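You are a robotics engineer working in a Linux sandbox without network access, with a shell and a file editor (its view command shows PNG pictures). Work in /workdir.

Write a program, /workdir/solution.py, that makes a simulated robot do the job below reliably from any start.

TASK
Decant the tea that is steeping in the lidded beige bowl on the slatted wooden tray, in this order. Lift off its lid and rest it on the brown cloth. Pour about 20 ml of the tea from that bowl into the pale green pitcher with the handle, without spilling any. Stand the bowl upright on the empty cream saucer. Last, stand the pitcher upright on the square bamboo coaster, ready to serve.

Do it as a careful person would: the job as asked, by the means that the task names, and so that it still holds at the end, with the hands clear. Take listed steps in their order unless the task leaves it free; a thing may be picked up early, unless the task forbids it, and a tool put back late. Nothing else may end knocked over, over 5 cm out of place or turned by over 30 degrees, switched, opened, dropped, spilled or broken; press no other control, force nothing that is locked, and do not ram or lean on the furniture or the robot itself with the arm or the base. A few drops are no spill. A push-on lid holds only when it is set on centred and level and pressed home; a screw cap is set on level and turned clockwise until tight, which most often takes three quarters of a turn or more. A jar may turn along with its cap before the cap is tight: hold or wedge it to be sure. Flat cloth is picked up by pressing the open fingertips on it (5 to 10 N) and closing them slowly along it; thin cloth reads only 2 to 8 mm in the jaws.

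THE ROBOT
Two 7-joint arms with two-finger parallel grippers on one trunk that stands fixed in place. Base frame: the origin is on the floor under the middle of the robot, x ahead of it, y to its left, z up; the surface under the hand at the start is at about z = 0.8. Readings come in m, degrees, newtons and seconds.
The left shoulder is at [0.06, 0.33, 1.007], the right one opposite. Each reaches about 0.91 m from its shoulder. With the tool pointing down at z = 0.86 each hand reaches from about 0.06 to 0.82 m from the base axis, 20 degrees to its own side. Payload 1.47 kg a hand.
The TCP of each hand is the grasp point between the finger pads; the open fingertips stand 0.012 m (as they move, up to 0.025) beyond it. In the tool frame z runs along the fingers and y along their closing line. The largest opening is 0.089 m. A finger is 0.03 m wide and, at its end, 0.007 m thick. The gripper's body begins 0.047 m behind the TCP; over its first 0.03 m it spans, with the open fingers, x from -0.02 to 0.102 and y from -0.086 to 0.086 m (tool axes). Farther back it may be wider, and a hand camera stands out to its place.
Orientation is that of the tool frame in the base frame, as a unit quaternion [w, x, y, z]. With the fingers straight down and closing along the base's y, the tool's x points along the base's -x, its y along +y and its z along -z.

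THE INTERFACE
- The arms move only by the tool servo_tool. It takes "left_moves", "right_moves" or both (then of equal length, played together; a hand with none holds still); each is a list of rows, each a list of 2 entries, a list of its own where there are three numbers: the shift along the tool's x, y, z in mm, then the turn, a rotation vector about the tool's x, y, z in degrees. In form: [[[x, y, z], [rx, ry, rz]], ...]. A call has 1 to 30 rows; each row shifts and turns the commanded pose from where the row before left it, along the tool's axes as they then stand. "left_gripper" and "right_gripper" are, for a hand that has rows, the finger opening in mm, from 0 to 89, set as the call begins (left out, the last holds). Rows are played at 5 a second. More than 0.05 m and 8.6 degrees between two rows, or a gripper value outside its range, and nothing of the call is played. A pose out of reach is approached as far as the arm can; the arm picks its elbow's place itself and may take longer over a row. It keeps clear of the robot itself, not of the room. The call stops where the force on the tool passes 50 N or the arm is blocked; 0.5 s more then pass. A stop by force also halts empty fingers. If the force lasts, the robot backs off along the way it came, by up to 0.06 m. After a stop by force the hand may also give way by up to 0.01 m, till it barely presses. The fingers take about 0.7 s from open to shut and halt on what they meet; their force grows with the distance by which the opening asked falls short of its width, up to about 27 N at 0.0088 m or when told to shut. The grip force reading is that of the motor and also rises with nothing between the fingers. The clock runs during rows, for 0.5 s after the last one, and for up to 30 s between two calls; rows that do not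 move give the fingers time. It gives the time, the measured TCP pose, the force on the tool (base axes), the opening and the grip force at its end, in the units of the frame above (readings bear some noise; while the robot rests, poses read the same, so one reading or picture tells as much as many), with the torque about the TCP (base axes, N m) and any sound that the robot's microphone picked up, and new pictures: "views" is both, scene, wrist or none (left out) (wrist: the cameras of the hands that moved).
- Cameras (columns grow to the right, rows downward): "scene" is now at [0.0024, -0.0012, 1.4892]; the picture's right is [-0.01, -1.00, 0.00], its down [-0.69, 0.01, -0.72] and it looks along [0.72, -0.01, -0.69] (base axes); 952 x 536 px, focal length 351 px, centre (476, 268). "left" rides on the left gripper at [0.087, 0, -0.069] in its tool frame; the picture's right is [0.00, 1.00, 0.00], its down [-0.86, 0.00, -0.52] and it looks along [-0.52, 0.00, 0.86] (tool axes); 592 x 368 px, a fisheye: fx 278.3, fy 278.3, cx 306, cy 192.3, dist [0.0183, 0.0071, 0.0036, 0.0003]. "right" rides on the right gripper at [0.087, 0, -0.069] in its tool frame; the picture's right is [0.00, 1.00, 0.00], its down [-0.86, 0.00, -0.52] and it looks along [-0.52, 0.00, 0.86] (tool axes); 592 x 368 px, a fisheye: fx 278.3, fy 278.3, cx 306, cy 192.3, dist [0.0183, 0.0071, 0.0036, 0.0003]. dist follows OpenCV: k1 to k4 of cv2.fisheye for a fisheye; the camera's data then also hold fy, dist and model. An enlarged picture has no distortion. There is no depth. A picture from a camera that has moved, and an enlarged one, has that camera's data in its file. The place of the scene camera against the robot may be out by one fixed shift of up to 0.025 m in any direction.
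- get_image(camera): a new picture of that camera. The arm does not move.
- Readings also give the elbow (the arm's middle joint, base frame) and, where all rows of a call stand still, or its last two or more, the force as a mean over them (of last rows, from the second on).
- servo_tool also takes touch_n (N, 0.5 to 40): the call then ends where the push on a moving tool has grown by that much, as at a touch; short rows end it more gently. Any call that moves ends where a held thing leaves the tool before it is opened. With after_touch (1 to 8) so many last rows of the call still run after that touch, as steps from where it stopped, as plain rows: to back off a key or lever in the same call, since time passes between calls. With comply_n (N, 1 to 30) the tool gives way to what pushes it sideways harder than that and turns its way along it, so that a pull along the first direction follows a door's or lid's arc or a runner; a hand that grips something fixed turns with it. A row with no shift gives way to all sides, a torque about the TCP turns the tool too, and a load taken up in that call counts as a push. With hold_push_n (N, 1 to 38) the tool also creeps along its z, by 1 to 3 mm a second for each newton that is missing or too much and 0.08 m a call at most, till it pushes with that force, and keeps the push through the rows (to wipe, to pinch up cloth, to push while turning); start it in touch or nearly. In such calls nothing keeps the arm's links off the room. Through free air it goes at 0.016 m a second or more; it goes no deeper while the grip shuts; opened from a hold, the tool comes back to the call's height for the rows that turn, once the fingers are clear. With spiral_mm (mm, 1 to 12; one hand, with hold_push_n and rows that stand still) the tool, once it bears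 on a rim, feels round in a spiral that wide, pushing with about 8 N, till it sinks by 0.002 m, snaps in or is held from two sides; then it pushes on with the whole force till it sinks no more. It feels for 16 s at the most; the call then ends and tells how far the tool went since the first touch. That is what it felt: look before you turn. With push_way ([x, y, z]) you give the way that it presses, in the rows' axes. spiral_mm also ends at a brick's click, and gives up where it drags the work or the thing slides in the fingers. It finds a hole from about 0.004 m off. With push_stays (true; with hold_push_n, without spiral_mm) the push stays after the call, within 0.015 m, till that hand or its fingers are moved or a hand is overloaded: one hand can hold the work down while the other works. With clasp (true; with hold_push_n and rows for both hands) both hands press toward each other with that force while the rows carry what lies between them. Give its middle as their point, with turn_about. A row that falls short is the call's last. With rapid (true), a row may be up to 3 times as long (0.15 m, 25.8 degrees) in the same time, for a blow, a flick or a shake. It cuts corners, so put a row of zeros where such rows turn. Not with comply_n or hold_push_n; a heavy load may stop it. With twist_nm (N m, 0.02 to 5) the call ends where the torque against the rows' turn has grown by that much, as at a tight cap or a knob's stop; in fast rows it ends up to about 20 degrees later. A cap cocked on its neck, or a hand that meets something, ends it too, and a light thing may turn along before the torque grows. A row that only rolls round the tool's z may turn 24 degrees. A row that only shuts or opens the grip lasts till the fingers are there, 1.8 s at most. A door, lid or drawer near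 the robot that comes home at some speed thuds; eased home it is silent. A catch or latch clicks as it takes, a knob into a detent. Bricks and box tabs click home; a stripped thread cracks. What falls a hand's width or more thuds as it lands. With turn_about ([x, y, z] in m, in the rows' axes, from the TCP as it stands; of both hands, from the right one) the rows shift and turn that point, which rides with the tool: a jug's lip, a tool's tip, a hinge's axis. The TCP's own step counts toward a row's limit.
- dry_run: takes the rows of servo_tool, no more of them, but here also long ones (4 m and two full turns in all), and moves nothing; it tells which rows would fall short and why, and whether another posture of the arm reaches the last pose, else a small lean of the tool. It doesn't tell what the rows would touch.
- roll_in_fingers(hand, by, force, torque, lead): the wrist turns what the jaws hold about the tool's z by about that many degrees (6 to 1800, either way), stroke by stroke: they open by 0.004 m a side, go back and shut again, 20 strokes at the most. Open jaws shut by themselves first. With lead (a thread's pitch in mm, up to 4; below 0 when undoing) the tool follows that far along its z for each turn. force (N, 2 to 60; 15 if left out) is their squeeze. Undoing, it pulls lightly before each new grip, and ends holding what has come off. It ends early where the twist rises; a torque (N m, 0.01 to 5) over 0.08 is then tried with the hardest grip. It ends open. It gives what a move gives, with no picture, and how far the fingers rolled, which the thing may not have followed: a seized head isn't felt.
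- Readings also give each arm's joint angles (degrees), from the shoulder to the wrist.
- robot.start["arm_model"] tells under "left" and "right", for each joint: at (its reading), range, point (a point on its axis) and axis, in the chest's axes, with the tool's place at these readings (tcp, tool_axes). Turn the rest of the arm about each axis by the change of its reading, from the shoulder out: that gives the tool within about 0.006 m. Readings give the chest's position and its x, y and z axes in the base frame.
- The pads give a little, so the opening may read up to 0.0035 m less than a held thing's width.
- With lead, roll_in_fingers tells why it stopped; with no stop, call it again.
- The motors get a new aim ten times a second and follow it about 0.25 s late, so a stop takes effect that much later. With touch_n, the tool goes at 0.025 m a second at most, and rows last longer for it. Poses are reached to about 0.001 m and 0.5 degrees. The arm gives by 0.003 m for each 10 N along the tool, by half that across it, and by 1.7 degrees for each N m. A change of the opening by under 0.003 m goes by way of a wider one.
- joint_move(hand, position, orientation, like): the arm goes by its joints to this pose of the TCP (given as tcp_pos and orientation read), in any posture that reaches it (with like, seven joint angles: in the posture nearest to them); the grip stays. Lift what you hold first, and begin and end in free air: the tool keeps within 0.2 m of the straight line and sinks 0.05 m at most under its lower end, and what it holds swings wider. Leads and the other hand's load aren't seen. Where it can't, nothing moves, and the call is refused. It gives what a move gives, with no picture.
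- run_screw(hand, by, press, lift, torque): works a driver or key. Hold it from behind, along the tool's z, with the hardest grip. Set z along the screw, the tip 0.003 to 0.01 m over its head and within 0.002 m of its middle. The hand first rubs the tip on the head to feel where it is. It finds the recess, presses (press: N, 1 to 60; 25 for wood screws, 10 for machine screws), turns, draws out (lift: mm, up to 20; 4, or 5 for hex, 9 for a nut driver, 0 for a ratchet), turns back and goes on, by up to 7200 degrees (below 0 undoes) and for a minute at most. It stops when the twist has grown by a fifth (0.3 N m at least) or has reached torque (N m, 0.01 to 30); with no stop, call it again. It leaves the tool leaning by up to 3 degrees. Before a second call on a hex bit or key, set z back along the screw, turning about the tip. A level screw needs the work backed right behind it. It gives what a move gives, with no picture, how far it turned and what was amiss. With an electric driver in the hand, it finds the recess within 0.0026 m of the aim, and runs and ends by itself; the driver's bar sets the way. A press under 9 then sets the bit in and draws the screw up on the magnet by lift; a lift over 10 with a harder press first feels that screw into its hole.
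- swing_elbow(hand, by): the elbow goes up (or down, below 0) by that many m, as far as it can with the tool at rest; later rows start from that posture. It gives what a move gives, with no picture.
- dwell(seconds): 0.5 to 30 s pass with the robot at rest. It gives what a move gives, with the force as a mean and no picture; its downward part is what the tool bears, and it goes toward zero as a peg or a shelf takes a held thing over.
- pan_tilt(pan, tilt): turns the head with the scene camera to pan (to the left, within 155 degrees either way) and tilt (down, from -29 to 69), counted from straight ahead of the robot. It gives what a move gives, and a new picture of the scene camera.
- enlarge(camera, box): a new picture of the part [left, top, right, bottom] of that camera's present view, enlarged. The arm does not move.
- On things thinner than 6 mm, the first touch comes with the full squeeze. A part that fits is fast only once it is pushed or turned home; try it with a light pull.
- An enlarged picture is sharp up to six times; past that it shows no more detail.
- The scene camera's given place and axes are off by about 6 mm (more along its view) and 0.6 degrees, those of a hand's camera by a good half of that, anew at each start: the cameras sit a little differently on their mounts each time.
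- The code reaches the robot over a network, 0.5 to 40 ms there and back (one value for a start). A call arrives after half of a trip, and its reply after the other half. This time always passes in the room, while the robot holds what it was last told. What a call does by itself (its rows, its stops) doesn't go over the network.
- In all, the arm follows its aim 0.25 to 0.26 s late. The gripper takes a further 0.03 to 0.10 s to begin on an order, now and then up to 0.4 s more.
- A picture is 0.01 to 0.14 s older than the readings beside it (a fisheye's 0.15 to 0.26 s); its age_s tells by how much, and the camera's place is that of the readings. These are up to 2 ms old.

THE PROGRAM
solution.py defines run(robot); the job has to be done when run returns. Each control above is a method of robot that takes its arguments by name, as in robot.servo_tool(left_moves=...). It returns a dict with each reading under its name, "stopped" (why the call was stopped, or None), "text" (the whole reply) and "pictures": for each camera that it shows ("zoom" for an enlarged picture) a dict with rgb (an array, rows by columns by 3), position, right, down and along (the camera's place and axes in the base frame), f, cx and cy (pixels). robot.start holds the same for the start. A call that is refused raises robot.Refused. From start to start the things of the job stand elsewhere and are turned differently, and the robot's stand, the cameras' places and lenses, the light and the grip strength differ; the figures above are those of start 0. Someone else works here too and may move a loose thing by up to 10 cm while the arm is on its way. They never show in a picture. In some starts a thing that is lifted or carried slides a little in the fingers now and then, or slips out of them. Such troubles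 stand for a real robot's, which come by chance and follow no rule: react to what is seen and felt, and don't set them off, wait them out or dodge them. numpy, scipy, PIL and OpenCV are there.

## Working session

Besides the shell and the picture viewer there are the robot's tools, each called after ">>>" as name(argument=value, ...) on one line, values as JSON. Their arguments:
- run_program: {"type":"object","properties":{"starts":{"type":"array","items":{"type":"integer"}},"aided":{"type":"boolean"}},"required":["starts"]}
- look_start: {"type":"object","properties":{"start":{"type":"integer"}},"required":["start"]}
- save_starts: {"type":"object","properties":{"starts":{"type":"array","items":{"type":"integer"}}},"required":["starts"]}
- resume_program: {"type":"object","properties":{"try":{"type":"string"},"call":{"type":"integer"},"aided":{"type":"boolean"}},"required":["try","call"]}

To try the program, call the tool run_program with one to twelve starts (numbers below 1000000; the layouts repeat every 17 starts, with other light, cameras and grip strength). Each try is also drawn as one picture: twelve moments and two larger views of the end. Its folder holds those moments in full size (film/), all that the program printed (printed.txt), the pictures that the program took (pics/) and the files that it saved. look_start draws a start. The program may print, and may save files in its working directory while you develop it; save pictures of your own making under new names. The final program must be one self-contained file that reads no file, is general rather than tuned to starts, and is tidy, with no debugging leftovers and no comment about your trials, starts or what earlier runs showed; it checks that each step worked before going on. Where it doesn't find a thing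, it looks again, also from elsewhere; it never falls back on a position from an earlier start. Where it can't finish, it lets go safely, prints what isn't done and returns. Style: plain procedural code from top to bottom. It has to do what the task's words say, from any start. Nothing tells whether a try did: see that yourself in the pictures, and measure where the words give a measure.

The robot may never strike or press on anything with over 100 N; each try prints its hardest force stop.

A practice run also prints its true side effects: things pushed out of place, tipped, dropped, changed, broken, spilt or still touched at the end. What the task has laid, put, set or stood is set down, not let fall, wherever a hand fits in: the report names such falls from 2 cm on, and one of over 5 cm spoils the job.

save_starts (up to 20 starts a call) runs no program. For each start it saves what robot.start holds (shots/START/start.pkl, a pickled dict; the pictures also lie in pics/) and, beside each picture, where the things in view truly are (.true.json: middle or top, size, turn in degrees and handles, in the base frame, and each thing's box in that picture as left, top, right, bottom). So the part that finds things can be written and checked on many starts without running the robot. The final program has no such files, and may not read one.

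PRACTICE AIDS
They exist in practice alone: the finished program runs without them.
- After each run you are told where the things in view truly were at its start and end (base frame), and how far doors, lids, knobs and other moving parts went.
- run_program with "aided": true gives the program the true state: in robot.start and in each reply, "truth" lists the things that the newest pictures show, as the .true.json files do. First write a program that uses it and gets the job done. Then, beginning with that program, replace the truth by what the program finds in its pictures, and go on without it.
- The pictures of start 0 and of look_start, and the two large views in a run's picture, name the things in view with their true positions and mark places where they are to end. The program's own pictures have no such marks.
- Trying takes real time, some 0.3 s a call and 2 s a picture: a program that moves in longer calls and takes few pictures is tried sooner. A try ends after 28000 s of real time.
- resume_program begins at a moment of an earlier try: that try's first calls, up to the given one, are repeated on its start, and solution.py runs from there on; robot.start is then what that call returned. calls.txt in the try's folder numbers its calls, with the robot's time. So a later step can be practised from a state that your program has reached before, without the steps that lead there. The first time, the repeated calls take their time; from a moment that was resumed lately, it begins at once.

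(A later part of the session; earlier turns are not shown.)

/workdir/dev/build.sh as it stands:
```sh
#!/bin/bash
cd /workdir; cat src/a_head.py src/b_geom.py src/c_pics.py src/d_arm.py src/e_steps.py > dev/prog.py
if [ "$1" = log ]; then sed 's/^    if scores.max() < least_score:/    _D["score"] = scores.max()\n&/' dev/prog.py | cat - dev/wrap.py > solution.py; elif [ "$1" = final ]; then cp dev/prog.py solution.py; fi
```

```bash
cd /workdir; cat src/d_arm.py
```

```text
# ---------------------------------------------------------------- moving

def pose(job, hand):
    w, x, y, z = job["now"][hand + "_orientation"]
    return np.array(job["now"][hand + "_tcp_pos"]), Rotation.from_quat([x, y, z, w]).as_matrix()


def turn_between(axes, other):
    return Rotation.from_matrix(axes.T @ other).as_rotvec(degrees=True)


def miss(job, hand, place, axes):
    """How far the hand is from a pose, in units of what counts as having reached it."""
    reached, reached_axes = pose(job, hand)
    return max(np.linalg.norm(reached - place) / 0.006, np.linalg.norm(turn_between(reached_axes, axes)) / 2.5)


def servo(job, hand, rows, **options):
    """Play the rows and make sure that a load is still held firmly. Returns why they were stopped, or None."""
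    job["now"] = job["robot"].servo_tool(**{hand + "_moves": rows}, **options)
    stopped = job["now"]["stopped"]
    if job["load"][hand]:
        check_load(job, hand)
    return stopped


def play(job, hand, poses, **options):
    """Lead the hand through these poses. True if the touch asked for ended the way."""
    rows, (place, axes) = [], pose(job, hand)
    for next_place, next_axes in poses:
        rows.append([(axes.T @ (next_place - place) * 1000).tolist(), turn_between(axes, next_axes).tolist()])
        place, axes = next_place, next_axes
    for first in range(0, len(rows), 30):
        stopped = servo(job, hand, rows[first:first + 30], **options)
        if stopped and "left the tool" in stopped:  # but it has been caught again: go on from here
            nearest = np.argmin([miss(job, hand, *aim) for aim in poses])
            return play(job, hand, poses[nearest:], **options)
        if stopped and "touch_n" in options:
            return True
        if stopped:
            raise RuntimeError(stopped)
    if miss(job, hand, place, axes) > 1:
        raise RuntimeError(f"the {hand} hand fell short of its aim")
    return False


def move(job, hand, place, axes, speed=0.13, spin=30, **options):
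    """Straight, eased move that ends at rest."""
    start, start_axes = pose(job, hand)
    turn = turn_between(start_axes, axes)
    count = int(np.ceil(5 * max(np.linalg.norm(place - start) / speed, np.linalg.norm(turn) / spin, 0.2)))
    shares = np.cumsum([1 / 3, 2 / 3] + [1] * (count - 1) + [2 / 3, 1 / 3, 0]) / (count + 1)
    return play(job, hand, [(start + k * (place - start),
                             start_axes @ Rotation.from_rotvec(k * turn, degrees=True).as_matrix())
                            for k in shares], **options)


def shift(job, hand, by, **options):
    place, axes = pose(job, hand)
    return move(job, hand, place + by, axes, **options)


def rest(job, hand, rows):
    play(job, hand, [pose(job, hand)] * rows)


def travel(job, hand, place, axes):
    """Take the empty hand by its joints to a pose in free air, with the elbow up."""
    x, y, z, w = Rotation.from_matrix(axes).as_quat().tolist()
    job["now"] = job["robot"].joint_move(hand=hand, position=place.tolist(), orientation=[w, x, y, z],
                                         like=[INWARD[hand] * float(bearing(hand, place)), 0, 0, 110, 0, 40, 0])
    if job["now"]["stopped"]:
        raise RuntimeError(job["now"]["stopped"])


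def rise(job, hand):
    """Lift the empty hand clear of everything on the counter."""
    short = 1.03 - pose(job, hand)[0][2]
    if short > 0.01:
        shift(job, hand, short * UP)


def park(job, hand):
    rise(job, hand)
    travel(job, hand, np.array([0.47, 1.15 * SHOULDER[hand][1], 1.22]), tool_axes(0, 45))


def handier(left_place, right_reach, right_place, left_reach):
    """The right hand, unless the left place is beyond it and the right place is within the left's reach."""
    beyond = apart(left_place, SHOULDER["right"]) > right_reach
    return "left" if beyond and apart(right_place, SHOULDER["left"]) < left_reach else "right"


# ---------------------------------------------------------------- holding

def opening(job, hand):
    return job["now"][hand + "_width"] * 1000


def set_fingers(job, hand, width, lift=0.0):
    place, axes = pose(job, hand)
    play(job, hand, [(place + lift * UP, axes)] * 3, **{hand + "_gripper": float(width)})


def over_tray(job, place):
    return cv2.pointPolygonTest(job["tray"], place[:2].tolist(), False) > 0


def lose_load(job, hand):
    """Note that the load is gone, and expect it under the hand."""
    load, job["load"][hand] = job["load"][hand], None
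    place, axes = pose(job, hand)
    foot = place + axes @ load["foot"]
    ground = TRAY if over_tray(job, foot) else COUNTER
    job["place"][load["name"]] = at_height(foot, ground + THINGS[load["name"]].height)
    raise RuntimeError(f"the {load['name']} is not in the fingers")


def check_load(job, hand):
    """Tell from the opening of the fingers whether their load has slid or is gone, and adapt the squeeze."""
    load = job["load"][hand]
    name, width, asked = load["name"], opening(job, hand), load["asked"]
    if width < GRIPS[name].least:
        lose_load(job, hand)
    if name == "pitcher" and width < PITCHER_NECK_MM:
        load["foot"][2] = PITCHER_NECK_HOLD
    if name == "bowl" and width > asked + 3.5:
        asked = min(width, BOWL_SUNK_MM)
    elif width < asked + GRIPS[name].squeeze - 1.5:
        asked = width - GRIPS[name].squeeze
    if asked != load["asked"]:
        load["asked"] = asked
        servo(job, hand, [[[0, 0, 0], [0, 0, 0]]] * 2, **{hand + "_gripper": asked})


def take(job, hand, name, foot, place, heading, pitch, up=UP):
    """Feel the way in to the given tool pose and shut the fingers on the thing at foot, whose axis is up."""
    grip, axes = GRIPS[name], tipping(up) @ tool_axes(heading, pitch)
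    if move(job, hand, place, axes, speed=0.02, touch_n=3, **{hand + "_gripper": grip.before}):
        if np.linalg.norm(pose(job, hand)[0] - place) > 0.005:
            raise RuntimeError(f"the fingers met something on their way to the {name}")
        set_fingers(job, hand, grip.before, 0.003)
    set_fingers(job, hand, grip.shutting)
    if abs(opening(job, hand) - grip.holding) > 5:
        raise RuntimeError(f"the fingers have no good hold of the {name}")
    place, axes = pose(job, hand)
    job["load"][hand] = {"name": name, "foot": axes.T @ (foot - place), "up": axes.T @ up, "pitch": pitch,
                         "home": (foot, heading), "asked": grip.shutting}
    check_load(job, hand)


def cradle(foot, heading):
    """Place and pitch of the hand that has the standing bowl low between its fingers, just clear of the tray."""
    return foot + 0.0228 * UP - 0.013 * way(heading), 27


def lower_bowl(job, foot, heading):
    """Bring the bowl down at foot as far as the fingers clear a saucer, then ease them till it stands."""
    load, axes = job["load"]["right"], tool_axes(heading, 24)
    move(job, "right", *carrying(load, at_height(foot, CARRY), heading))
    move(job, "right", foot + 0.025 * UP - axes @ load["foot"], axes, speed=0.05, spin=20)
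    watch_bowl(job)
    place = at_height(foot - axes @ (load["foot"] + 0.03 * load["up"]), foot[2] + 0.027)
    move(job, "right", at_height(place, pose(job, "right")[0][2] - 0.008), axes, speed=0.02)
    for _ in range(3):
        touched = move(job, "right", place, axes, speed=0.007, touch_n=2)
        job["load"]["right"] = None
        set_fingers(job, "right", min(opening(job, "right") + 3.5, 85))
        if not touched or pose(job, "right")[0][2] < place[2] + 0.002:
            return


def set_down(job, hand, foot, heading):
    """Lower the load till it stands at foot, let go and draw the fingers back."""
    load = job["load"][hand]
    if load["name"] == "bowl":
        lower_bowl(job, foot, heading)
    else:
        move(job, hand, *carrying(load, foot + 0.025 * UP, heading), speed=0.06)
        if not move(job, hand, *carrying(load, foot - 0.012 * UP, heading), speed=0.007, touch_n=1.5):
            raise RuntimeError(f"the {load['name']} found nothing to stand on")
    job["load"][hand] = None
    job["place"][load["name"]] = foot + THINGS[load["name"]].height * UP
    set_fingers(job, hand, min(opening(job, hand) + 3.5, 89), 0.001)
    draw_back(job, hand, GRIPS[load["name"]].after)


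def draw_back(job, hand, width):
    set_fingers(job, hand, width, 0.001)
    shift(job, hand, -0.07 * pose(job, hand)[1][:, 2], speed=0.05)


def let_go(job):
    """Stand what is held back where it was taken from, and take both hands out of the way."""
    for hand, load in job["load"].items():
        place, axes = pose(job, hand)
        if load:
            forward = axes @ tool_axes(0, load["pitch"])[0]
            foot, heading = load["home"]
            height = OVER_COASTER if load["name"] == "pitcher" else CARRY
            move(job, hand, *carrying(load, at_height(place + axes @ load["foot"], height),
                                      np.degrees(np.arctan2(forward[1], forward[0]))), speed=0.05)
            move(job, hand, *carrying(load, at_height(foot, height), heading))
            set_down(job, hand, foot, heading)
        elif place[2] < 1.0:
            draw_back(job, hand, GRIPS["lid"].before if opening(job, hand) < 50 else 89)  # no wider than needed
        park(job, hand)


# ---------------------------------------------------------------- looking

def picture(job, camera, box=None):
    """A new picture, with the camera's mounting error taken out and the hand and its load masked."""
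    if box:
        raw = job["robot"].enlarge(camera=camera, box=box)["pictures"]["zoom"]
    else:
        raw = job["robot"].get_image(camera=camera)["pictures"][camera]
    place, axes = (None, np.eye(3)) if camera == "scene" else pose(job, camera)
    pic = remount(prepare(raw, axes), job["mount"][camera])
    if camera not in job["grey"]:
        job["grey"][camera] = counter_grey(pic)
    pic["tone"] -= job["grey"][camera]
    pic["tone"] -= exposure(pic)
    if camera == "scene":
        return pic
    load = job["load"][camera]
    if load:
        if load["name"] == "bowl":
            pic["bowl in view"] = follow_bowl(pic, load, place, axes)
        if load["name"] == "pitcher":  # its handle and spout
            pic["hidden"] |= cv2.dilate(has_colour(pic["tone"], "green").astype(np.uint8), np.ones((7, 7)))
        hide_round(pic, load["name"], place + axes @ load["foot"], axes @ load["up"])
    half = job["now"][camera + "_width"] / 2
    finger = np.array([[x, half + y, z] for x in (-0.017, 0.017)
                       for y, z in ((0, 0.022), (0.012, 0.022), (0, -0.047), (0.04, -0.047))])
    for side in (-1, 1):
        hide(pic, place + finger * [1, side, 1] @ axes.T)
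    return pic


def follow_bowl(pic, load, place, axes):
    """Update how the bowl hangs in the fingers from its rim; False if the rim can't be made out."""
    rim = place + axes @ (load["foot"] + BOWL_HEIGHT * load["up"])
    for guess in (0, 0, 0), (0.008, 0, 0), (0, 0, 0.008), (-0.008, 0, 0), (0, 0, -0.008):
        middle, axis, share = fit_free_rim(pic, "bowl", rim + axes @ guess, axes @ load["up"])
        if share > 0.6:
            load["up"], load["foot"] = axes.T @ axis, axes.T @ (middle - BOWL_HEIGHT * axis - place)
            lean = np.degrees(np.arcsin(-load["up"][2]))
            load["pitch"] = np.clip(0.55 * lean, 0, 15)  # bowl nearly level, and no slope down to the fingertips
            return True
    return False


def watch_bowl(job, box=None):
    """A picture that shows the bowl in the fingers."""
    for _ in range(3):
        pic = picture(job, "right", box)
        if pic["bowl in view"]:
            return pic
        rest(job, "right", 3)
    lose_load(job, "right")


def locate(job, pic, name, near, reach):
    """Find a thing in a picture; the lid is not to be mistaken for the other things of its colour."""
    shun = [job["place"][other] for other in ("bowl", "coaster") if name == "lid"]
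    return find(pic, name, near, reach, job["tray"], shun)


def search(job, names):
    """Find things with the head's camera, turning it this way and that until all are seen."""
    missing = list(names)
    for pan, tilt in (0, 52), (-25, 50), (25, 50), (0, 38):
        if not np.allclose(job["now"]["head pan, tilt"], (pan, tilt), atol=1):
            job["now"] = job["robot"].pan_tilt(pan=pan, tilt=tilt)
        pic = picture(job, "scene")
        if job["tray"] is None:
            job["tray"] = tray_outline(pic)
        for name in missing.copy() if job["tray"] is not None else ():
            first_height = (TRAY if name in ("bowl", "saucer") else COUNTER) + THINGS[name].height
            height = job["place"][name][2] if name in job["place"] else first_height
            found = locate(job, pic, name, np.array([0.5, 0.0, height]), 0.7)
            if found is not None:
                job["place"][name] = found
                missing.remove(name)
        if not missing:
            return
    raise RuntimeError("can't see the " + " or the ".join(missing))


def sight(job, hand, name, view, tolerance=0.015):
    """Take up the pose view(place of the thing) and look, until it is seen where it was expected."""
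    for _ in range(6):
        expected = job["place"][name]
        move(job, hand, *view(expected))
        pic = picture(job, hand)
        found = locate(job, pic, name, expected, 0.13)
        if found is None:
            search(job, [name])
            continue
        job["place"][name] = found
        if apart(found, expected) < tolerance:
            return pic
    raise RuntimeError(f"can't get a steady view of the {name}")


def go_over(job, hand, name):
    """Bring the empty hand over a thing and look straight down on it."""
    def view(place):
        return view_pose(place, bearing(hand, place), 58, 0.25)
    rise(job, hand)
    travel(job, hand, *view(job["place"][name]))
    return sight(job, hand, name, view)


def calibrate(job, hand):
    """Work out how the hand's camera sits on its mount from four views of the bowl's rim."""
    pic = go_over(job, hand, "bowl")
    views = [(pic, fit_level_rim(pic, "bowl", job["place"]["bowl"], np.eye(3)))]
    for turn, pitch in (50, 30), (10, 65), (-35, 45):
        pic = sight(job, hand, "bowl",
                    lambda rim: view_pose(rim, bearing(hand, rim) + INWARD[hand] * turn, pitch, 0.21))
        views.append((pic, fit_level_rim(pic, "bowl", job["place"]["bowl"], np.eye(3))))

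    def direction_and_range(pic, point):
        return np.append(project(pic, point) / 0.5, np.linalg.norm(point - pic["position"]) / 0.001)

    def residuals(x):
        """Misses of the views, and the mounting error itself, each in units of its usual size."""
        misses = [direction_and_range(remount(pic, x[:6]), job["place"]["bowl"] + [*x[6:], 0])
                  - direction_and_range(pic, seen) for pic, seen in views]
        return np.concatenate(misses + [x[:3] / 0.004, x[3:6] / 0.007])

    fit = least_squares(residuals, np.zeros(8), x_scale=0.001)
    if abs(fit.fun).max() > 6:
        raise RuntimeError("the views of the bowl disagree")
    job["mount"][hand], job["place"]["bowl"] = fit.x[:6], job["place"]["bowl"] + [*fit.x[6:], 0]


def check_stands(job, pic, name, base, tolerance):
    """Make sure that the thing just seen is on its base, and that the base doesn't show somewhere else."""
    hide_round(pic, name, job["place"][name] - THINGS[name].height * UP, UP)
    found = locate(job, pic, base, job["place"][base], 0.13)
    if found is not None:
        job["place"][base] = found
    if apart(job["place"][name], job["place"][base]) > tolerance:
        raise RuntimeError(f"the {name} is not in the middle of the {base}")
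```

```bash
cd /workdir; cat src/e_steps.py; cat dev/wrap.py; cp -r src dev/src_050
```

```text
# ---------------------------------------------------------------- the steps

def look_round(job):
    """Find everything, and bring the head's camera into line with the right hand's."""
    for hand in SHOULDER:
        park(job, hand)
        picture(job, hand)
    search(job, ["bowl", "cloth", "pitcher", "coaster"])
    seen_by_head = job["place"]["bowl"]
    calibrate(job, "right")
    error = job["place"]["bowl"] - seen_by_head
    if np.linalg.norm(error) < 0.06:
        job["mount"]["scene"][:3] += error
        job["tray"] += error[:2].astype(np.float32)
        for name in "cloth", "pitcher", "coaster":
            job["place"][name] = job["place"][name] + error


def sidelong(hand, place):
    """Heading for the lid: a near place is met from the side, so that the wrist never stands straight."""
    return bearing(hand, place) + INWARD[hand] * np.interp(apart(place, SHOULDER[hand]), (0.6, 0.72), (35, 0))


def survey_lid(job, hand):
    """Middle and axis of the edge of a lid that has got away."""
    for look in range(3):
        if look == 2:
            park(job, hand)
            search(job, ["lid"])
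        target = at_height(job["place"]["lid"], TRAY + 0.03)
        place, axes = view_pose(target, bearing(hand, target), 58, 0.21)
        rise(job, hand)
        travel(job, hand, place, axes)
        pics = []
        for aside in 0, -0.06, 0.06:
            move(job, hand, place + aside * axes[:, 1], axes, **{hand + "_gripper": 89})
            pics.append(picture(job, hand))
        job["place"]["lid"], up, score = find_fallen_lid(pics, target, job["place"]["bowl"])
        if score > 0.45:
            return job["place"]["lid"], up
    raise RuntimeError("can't make out the knob of the lid")


def lift_lid(job, hand):
    """Take the lid by its knob, off the bowl or from wherever it has come to lie, and lift it a little."""
    if "lid" in job["place"]:
        edge, up = survey_lid(job, hand)
        foot = edge - THINGS["lid"].height * up
        downhill = np.degrees(np.arctan2(up[1], up[0]))  # along it, neither finger is lower than the other
        heading = downhill if up[2] < 0.9 and abs(downhill - bearing(hand, foot)) < 115 else sidelong(hand, foot)
    else:
        if pose(job, hand)[0][2] > 1.15:
            go_over(job, hand, "bowl")
        sight(job, hand, "bowl", lambda rim: (rim + 0.09 * UP, tool_axes(bearing(hand, rim), 50)))
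        foot, up = job["place"]["bowl"] - LID_SEAT * UP, UP
        heading = bearing(hand, foot)
    lean = np.degrees(np.arcsin(up @ way(heading)))
    pitch = np.interp(lean, (-20, 0, 30, 60), (70, 50, 50, 25))  # against the lid; the hand points well down
    axes = tipping(up) @ tool_axes(heading, pitch)
    place = foot + 0.014 * up - axes @ FINGER_CORNER
    move(job, hand, place + 0.04 * UP, axes, **{hand + "_gripper": GRIPS["lid"].before})
    take(job, hand, "lid", foot, place, heading, pitch, up)
    shift(job, hand, max(OVER_CUPS - foot[2], 0.027 + 0.04 * np.linalg.norm(up[:2])) * UP, speed=0.05)


def rest_lid(job):
    hand = handier(job["place"]["cloth"], 0.81, job["place"]["bowl"], 0.80)
    if hand == "left":
        park(job, "right")
    if not job["mount"][hand].any():
        calibrate(job, hand)
    lift_lid(job, hand)

    def before(cloth):
        heading = sidelong(hand, cloth)
        return carrying(job["load"][hand], at_height(cloth - 0.09 * way(heading), OVER_CUPS), heading)
    sight(job, hand, "cloth", before, 0.03)
    cloth = job["place"]["cloth"]
    heading = sidelong(hand, cloth)
    spot = cloth - np.clip(apart(cloth, SHOULDER[hand]) - 0.82, 0, 0.04) * way(heading)
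    set_down(job, hand, spot, heading)

    pic = sight(job, hand, "lid", lambda lid: view_pose(lid, heading, 50, 0.24))
    check_stands(job, pic, "lid", "cloth", 0.05)
    if hand == "left":
        park(job, hand)


def free_heading(job, pic):
    """Heading from which the open fingers best clear the cups and the saucer beside the bowl."""
    foot = job["place"]["bowl"] - BOWL_HEIGHT * UP
    neighbours = []
    for name in "cup", "cup", "saucer":
        found = find(pic, name, at_height(foot, TRAY + THINGS[name].height), 0.16, job["tray"],
                     [place for place, _ in neighbours])
        if found is not None:
            neighbours.append((found, THINGS[name].size + 0.001))
            job["place"][name] = found
    fingers = np.array([[x, y, z] for x in (-0.015, 0, 0.015) for y in (-0.0515, 0.0515)
                        for z in np.linspace(-0.045, 0.012, 20)])
    easiest = bearing("right", foot) + 55

    def merit(heading):
        place, pitch = cradle(foot, heading)
        points = place + fingers @ tool_axes(heading, pitch).T
        gaps = [np.hypot(np.maximum(np.linalg.norm((points - rim)[:, :2], axis=1) - radius, 0),
                         np.maximum(points[:, 2] - rim[2], 0)).min() for rim, radius in neighbours]
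        return min(gaps + [0.008]) - 0.00005 * abs(heading - easiest)
    return max(easiest + np.arange(-90, 32, 2), key=merit)


def lift_bowl(job):
    """Shut the fingers loosely round the bowl and lift it, so that it hangs between them."""
    heading = free_heading(job, go_over(job, "right", "bowl"))

    def before(rim, up=0.0):
        place, pitch = cradle(rim - BOWL_HEIGHT * UP, heading)
        axes = tool_axes(heading, pitch)
        return place - 0.075 * axes[:, 2] + up * UP, axes
    rim = job["place"]["bowl"]
    move(job, "right", *before(rim, 0.06))
    sight(job, "right", "bowl", before)
    if apart(job["place"]["bowl"], rim) > 0.008:
        raise RuntimeError("the bowl has been moved")
    foot = job["place"]["bowl"] - BOWL_HEIGHT * UP
    place, pitch = cradle(foot, heading)
    take(job, "right", "bowl", foot, place, heading, pitch)
    move(job, "right", place + 0.045 * UP, tool_axes(heading, pitch / 2), speed=0.03)
    watch_bowl(job)
    move(job, "right", *carrying(job["load"]["right"], at_height(foot, CARRY), heading), speed=0.05)


def measure_tea(job):
    """Hold the bowl level, let the tea come to rest and tell how much it is."""
    load = job["load"]["right"]
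    for _ in range(3):
        place, axes = pose(job, "right")
        move(job, "right", place + 0.005 * UP, tipping(axes @ load["up"]).T @ axes, spin=10)
        rest(job, "right", 4)
        pic = watch_bowl(job, [156, 110, 456, 368])
        place, axes = pose(job, "right")
        up = axes @ load["up"]
        volume = tea_volume(pic, place + axes @ load["foot"] + BOWL_HEIGHT * up, up)
        if volume is not None and up[2] > np.cos(np.radians(4)):
            return volume
    raise RuntimeError("can't make out the level of the tea")


def pouring_pose(job, rim, tilt, back=0.0, aside=0.006):
    """Tool pose with the bowl tipped to the right by tilt, and its lip over the pitcher's rim or off to a side."""
    load = job["load"]["right"]
    heading = bearing("right", rim) + np.interp(apart(rim, SHOULDER["right"]), (0.25, 0.45, 0.7), (85, 68, 55))
    downhill = tool_axes(heading, load["pitch"], roll_for(load, 48)).T @ -UP
    outward = downhill - (downhill @ load["up"]) * load["up"]
    lip = load["foot"] + BOWL_HEIGHT * load["up"] + BOWL_RADIUS * unit(outward)
    place = rim - back * way(heading) + aside * way(heading + 90) + np.interp(tilt, (0, 38), (0.12, 0.042)) * UP
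    axes = tool_axes(heading, load["pitch"], roll_for(load, tilt))
    return place - axes @ lip, axes


def tip_bowl(job, steepest):
    """Tip the bowl over the pitcher in stages, watching how it hangs; returns the tilt that it reached."""
    rim = job["place"]["pitcher"]
    for tilt in 38, steepest - 7, steepest - 3, steepest:
        move(job, "right", *pouring_pose(job, rim, tilt), spin=5)
        if tilt == steepest:
            rest(job, "right", 12)
        watch_bowl(job)
    reached = np.degrees(np.arccos(pose(job, "right")[1][2] @ job["load"]["right"]["up"]))
    move(job, "right", *pouring_pose(job, rim, 32), spin=15)
    rest(job, "right", 3)
    return reached


def pour_tea(job):
    def level_beside():
        move(job, "right", *pouring_pose(job, job["place"]["pitcher"], 0, 0.04, 0.04), spin=20)
        return measure_tea(job)

    lift_bowl(job)
    left = level_beside()
    keep = job.setdefault("tea at first", left) - WANTED_ML
    job.setdefault("tilt", POUR_TILT - (keep - POUR_LEFT_ML) / POUR_ML_PER_DEGREE)
    for _ in range(4):
        if left < keep + 2.2:
            break
        sight(job, "right", "pitcher", lambda rim: pouring_pose(job, rim, 26, 0.04, 0.04))
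        sight(job, "right", "pitcher", lambda rim: pouring_pose(job, rim, 32), 0.005)
        reached = tip_bowl(job, job["tilt"])
        left = level_beside()
        job["tilt"] = reached + min((left - keep) / POUR_ML_PER_DEGREE, 8)
    print(f"Poured {job['tea at first'] - left:.0f} ml.")
    if abs(left - keep) > 5:
        raise RuntimeError(f"that is not about {WANTED_ML:.0f} ml")


def stand_bowl(job):
    if not job["load"]["right"]:
        lift_bowl(job)
    if "saucer" not in job["place"]:
        search(job, ["saucer"])

    def beside(saucer, tilt=30):
        """The rolled hand's camera sees past the bowl."""
        heading = bearing("right", saucer) + 50
        foot = at_height(saucer - 0.07 * way(heading) + 0.12 * way(heading + 90), CARRY + 0.015)
        return carrying(job["load"]["right"], foot, heading, tilt)
    move(job, "right", *beside(job["place"]["saucer"], 0))
    sight(job, "right", "saucer", beside)
    saucer = job["place"]["saucer"]
    heading = bearing("right", saucer) + 50
    set_down(job, "right", at_height(saucer, TRAY + WELL), heading)

    pic = sight(job, "right", "bowl", lambda rim: view_pose(rim, heading, 20, 0.16))
    if fit_free_rim(pic, "bowl", job["place"]["bowl"], UP)[1][2] < np.cos(np.radians(8)):
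        raise RuntimeError("the bowl does not stand upright")
    check_stands(job, pic, "bowl", "saucer", 0.008)


def stand_pitcher(job):
    hand = handier(job["place"]["pitcher"], 0.65, job["place"]["coaster"], 0.70)
    if hand == "left":
        park(job, "right")
    handle = handle_heading(go_over(job, hand, "pitcher"), job["place"]["pitcher"])
    if handle is None:
        raise RuntimeError("can't see the pitcher's handle")
    rim = job["place"]["pitcher"]
    offset = np.clip((handle - bearing(hand, rim) + 90) % 180 - 90, -65, 65)
    heading = bearing(hand, rim) + offset
    axes = tool_axes(heading, 90)
    move(job, hand, rim + 0.08 * UP, axes, **{hand + "_gripper": 89})
    sight(job, hand, "pitcher", lambda seen: (seen + 0.04 * UP, axes))
    if apart(job["place"]["pitcher"], rim) > 0.012:
        raise RuntimeError("the pitcher has been moved")
    rim = job["place"]["pitcher"]
    foot = rim - THINGS["pitcher"].height * UP
    take(job, hand, "pitcher", foot, foot + PITCHER_HOLD * UP, heading, 90)
    load = job["load"][hand]

    def facing(coaster):
        """Sideways where the reach allows, so that the handle points past the tray."""
        aside = np.interp(apart(coaster, SHOULDER[hand]), (0.55, 0.68), (85, 0))
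        return bearing(hand, coaster) + np.copysign(aside, offset)

    coaster = job["place"]["coaster"]
    if apart(foot, coaster) > 0.13:
        move(job, hand, *carrying(load, at_height(foot, OVER_COUNTER), heading), speed=0.05)
        foot, heading = coaster + (foot - coaster) * 0.11 / apart(foot, coaster), facing(coaster)
        move(job, hand, *carrying(load, at_height(foot, OVER_COUNTER), heading), speed=0.1)
    move(job, hand, *carrying(load, at_height(foot, OVER_COASTER), heading), speed=0.05)
    sight(job, hand, "coaster", lambda coaster: carrying(
        load, at_height(coaster - 0.055 * way(facing(coaster)), OVER_COASTER), facing(coaster)))
    coaster = job["place"]["coaster"]
    set_down(job, hand, at_height(coaster, COUNTER + WELL), facing(coaster))

    axes = pose(job, hand)[1]
    pic = sight(job, hand, "pitcher", lambda seen: (seen + 0.09 * UP, axes))
    check_stands(job, pic, "pitcher", "coaster", 0.012)
    park(job, hand)


def attempt(job, action):
    """Carry out an action; False, with the reason printed, if it failed."""
    try:
        action(job)
        return True
    except (RuntimeError, job["robot"].Refused) as trouble:
        print(f"{action.__name__}: {trouble}")
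        return False


def run(robot):
    job = {"robot": robot, "now": robot.start, "place": {}, "tray": None, "grey": {},
           "mount": {camera: np.zeros(6) for camera in ("scene", "left", "right")},
           "load": {"right": None, "left": None}}
    steps = [(look_round, "finding the things"), (rest_lid, "lid on the cloth"),
             (pour_tea, "tea in the pitcher"), (stand_bowl, "bowl on the saucer"),
             (stand_pitcher, "pitcher on the coaster")]
    for index, (step, _) in enumerate(steps):
        for _ in range(6):
            if attempt(job, step):
                break
            attempt(job, let_go) or attempt(job, let_go)
        else:
            print("Not done: " + ", ".join(what for _, what in steps[index:]) + ".")
            return
    print("The tea is decanted and ready to serve.")


# ======== development wrapper (logging only)
import pickle, builtins, traceback, time
_D = {"T": {}, "n": 0, "clock": 0, "q": None, "job": None, "pic": None}
_TN = {'bowl':'gaiwan bowl','saucer':'gaiwan saucer','pitcher':'tea pitcher','coaster':'bamboo coaster','cloth':'tea cloth','lid':'gaiwan lid'}
def _log(*a, show=False):
    with open('log.txt', 'a') as f: builtins.print('%.1f' % _D["clock"], *a, file=f)
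    if show: builtins.print('%.0f' % _D["clock"], *a)
def print(*a): _log(*a, show=True)
def _r(x, k=1000, d=1): return (np.round(np.asarray(x, float) * k, d) + 0).tolist()
def _true(n):
    t = _D["T"].get(_TN.get(n))
    if t is None: return None
    c = np.array(t['centre'])
    return c - 0.0135 * way(t['yaw']) if n == 'pitcher' else c
class _Proxy:
    def __init__(s, robot): s.r = robot; s.start = robot.start; s.Refused = robot.Refused; s.note(robot.start)
    def note(s, r):
        job = _D["job"]; held = {l["name"]: h for h, l in job["load"].items() if l} if job else {}
        for t in r.get('truth', []):
            n = {v: k for k, v in _TN.items()}.get(t['name'])
            if not n:
                o = _D.setdefault('O', {}).setdefault(t['name'], [])
                if all(np.linalg.norm(np.subtract(c, t['centre'])) > 0.005 for c in o):
                    if len(o) > (t['name'] in ('tea cup',)): _log('OTHER', t['name'], o[-1], t['centre'])
                    o.append(t['centre'])
                continue
            o = _D["T"].get(t['name']); _D["T"][t['name']] = t
            if n in held:
                p, R = pose({'now': r if 'right_tcp_pos' in r else job['now']}, held[n]); q = R.T @ (t['centre'] - p)
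                _log('     held', n, _r(q, d=0), t['tilt'], t['yaw'])
                if _D["q"] and _D["q"][0] == n and np.linalg.norm(q - _D["q"][1]) > 0.0027: _log('SLID', n, _r(_D["q"][1], d=0), _r(q, d=0), t['tilt'], show=True)
                _D["q"] = (n, q); _D["held " + n] = True
            elif _D.pop("held " + n, None): _D["q"] = None; _log('     now at', n, t['centre'], t['tilt'])
            elif o and np.linalg.norm(np.subtract(o['centre'], t['centre'])) > 0.0035: _log('MOVED', n, o['centre'], t['centre'], t.get('tilt'), show=True)
    def __getattr__(s, name):
        def call(**k):
            r = getattr(s.r, name)(**k); _D["clock"] = r.get('clock', _D["clock"])
            where = '/'.join(f.name for f in traceback.extract_stack()[:-1] if f.name in globals() and f.name not in ('run', '_run', 'attempt', 'play', 'move', 'servo'))
            h = k.get('hand') or ('left' if 'left_moves' in k else 'right')
            if name in ('servo_tool', 'joint_move'):
                _log(where, h[0], _r(r[h + '_tcp_pos']), _r(r[h + '_joint angles'], 1, 0), r[h + '_force'], r[h + '_width'], r[h + '_gripper_force'], [r[x] for x in r if 'sound' in x or 'hear' in x] or '', (r['stopped'] or '')[:150])
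                if r['stopped'] and 'as was asked' not in r['stopped']: _log('STOP', where, r['stopped'][:200], show=True)
            s.note(r)
            if name in ('get_image', 'enlarge'):
                _D["n"] += 1; z = dict(r['pictures']['zoom' if name == 'enlarge' else k['camera']]); job = _D["job"]
                z.update(cam=k['camera'], read={a: b for a, b in job["now"].items() if a not in ('pictures', 'text', 'truth')}, truth=dict(_D["T"]), job=pickle.loads(pickle.dumps({a: b for a, b in job.items() if a not in ('robot', 'now')})))
                z['rgb'] = cv2.imencode('.png', z['rgb'])[1]
                pickle.dump(z, open('%02d_%s.pkl' % (_D["n"], where.split('/')[0]), 'wb')); _log('   picture', _D["n"], where, k['camera'])
            return r
        return call
_attempt, _find, _follow, _tea, _handle, _run, _calibrate = attempt, find, follow_bowl, tea_volume, handle_heading, run, calibrate
def attempt(job, action): _D["job"] = job; _log('=====', action.__name__); return _attempt(job, action)
def find(pic, name, *a):
    p = _find(pic, name, *a); t = _true(name)
    _log('   find', name, None if p is None else _r(p), 'score %.2f' % _D.get('score', 0), 'err', None if p is None or t is None else _r((p - t)[:2])); return p
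def follow_bowl(pic, load, place, axes):
    ok = _follow(pic, load, place, axes); up = axes @ load["up"]; t = _true('bowl')
    _log('   follow', ok, _r(load["foot"]), 'tilt %.1f side %.1f fwd %.1f' % (np.degrees(np.arccos(min(1, up[2]))), np.degrees(load["up"][1]), np.degrees(load["up"][2])), 'err', None if t is None else _r(place + axes @ load["foot"] + 0.028 * up - t)); return ok
def tea_volume(*a): v = _tea(*a); _log('   tea', v); return v
def handle_heading(*a): v = _handle(*a); _log('   handle', v, _D["T"].get('tea pitcher', {}).get('yaw')); return v
def calibrate(job, hand):
    _calibrate(job, hand); t = _true('bowl'); _log('   mount', _r(job["mount"][hand][:3]), _r(job["mount"][hand][3:], 57.3, 2), 'err', None if t is None else _r((job["place"]["bowl"] - t)[:2]))
_measure = measure_tea
def measure_tea(job):
    v = _measure(job)
    if WEIGH:
        w = [job['robot'].dwell(seconds=30)['right_mean force'][2] for _ in range(WEIGH)]
        _log('tea', v, 'weight', w, 'g %.1f' % (-np.mean(w) / 0.00981), show=True)
    return v
WEIGH = 0
def run(robot): _run(_Proxy(robot))
```

```bash
cd /workdir; dev/build.sh final; python -c "import solution"; wc solution.py
```

```text
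 1041  6061 48684 solution.py
```

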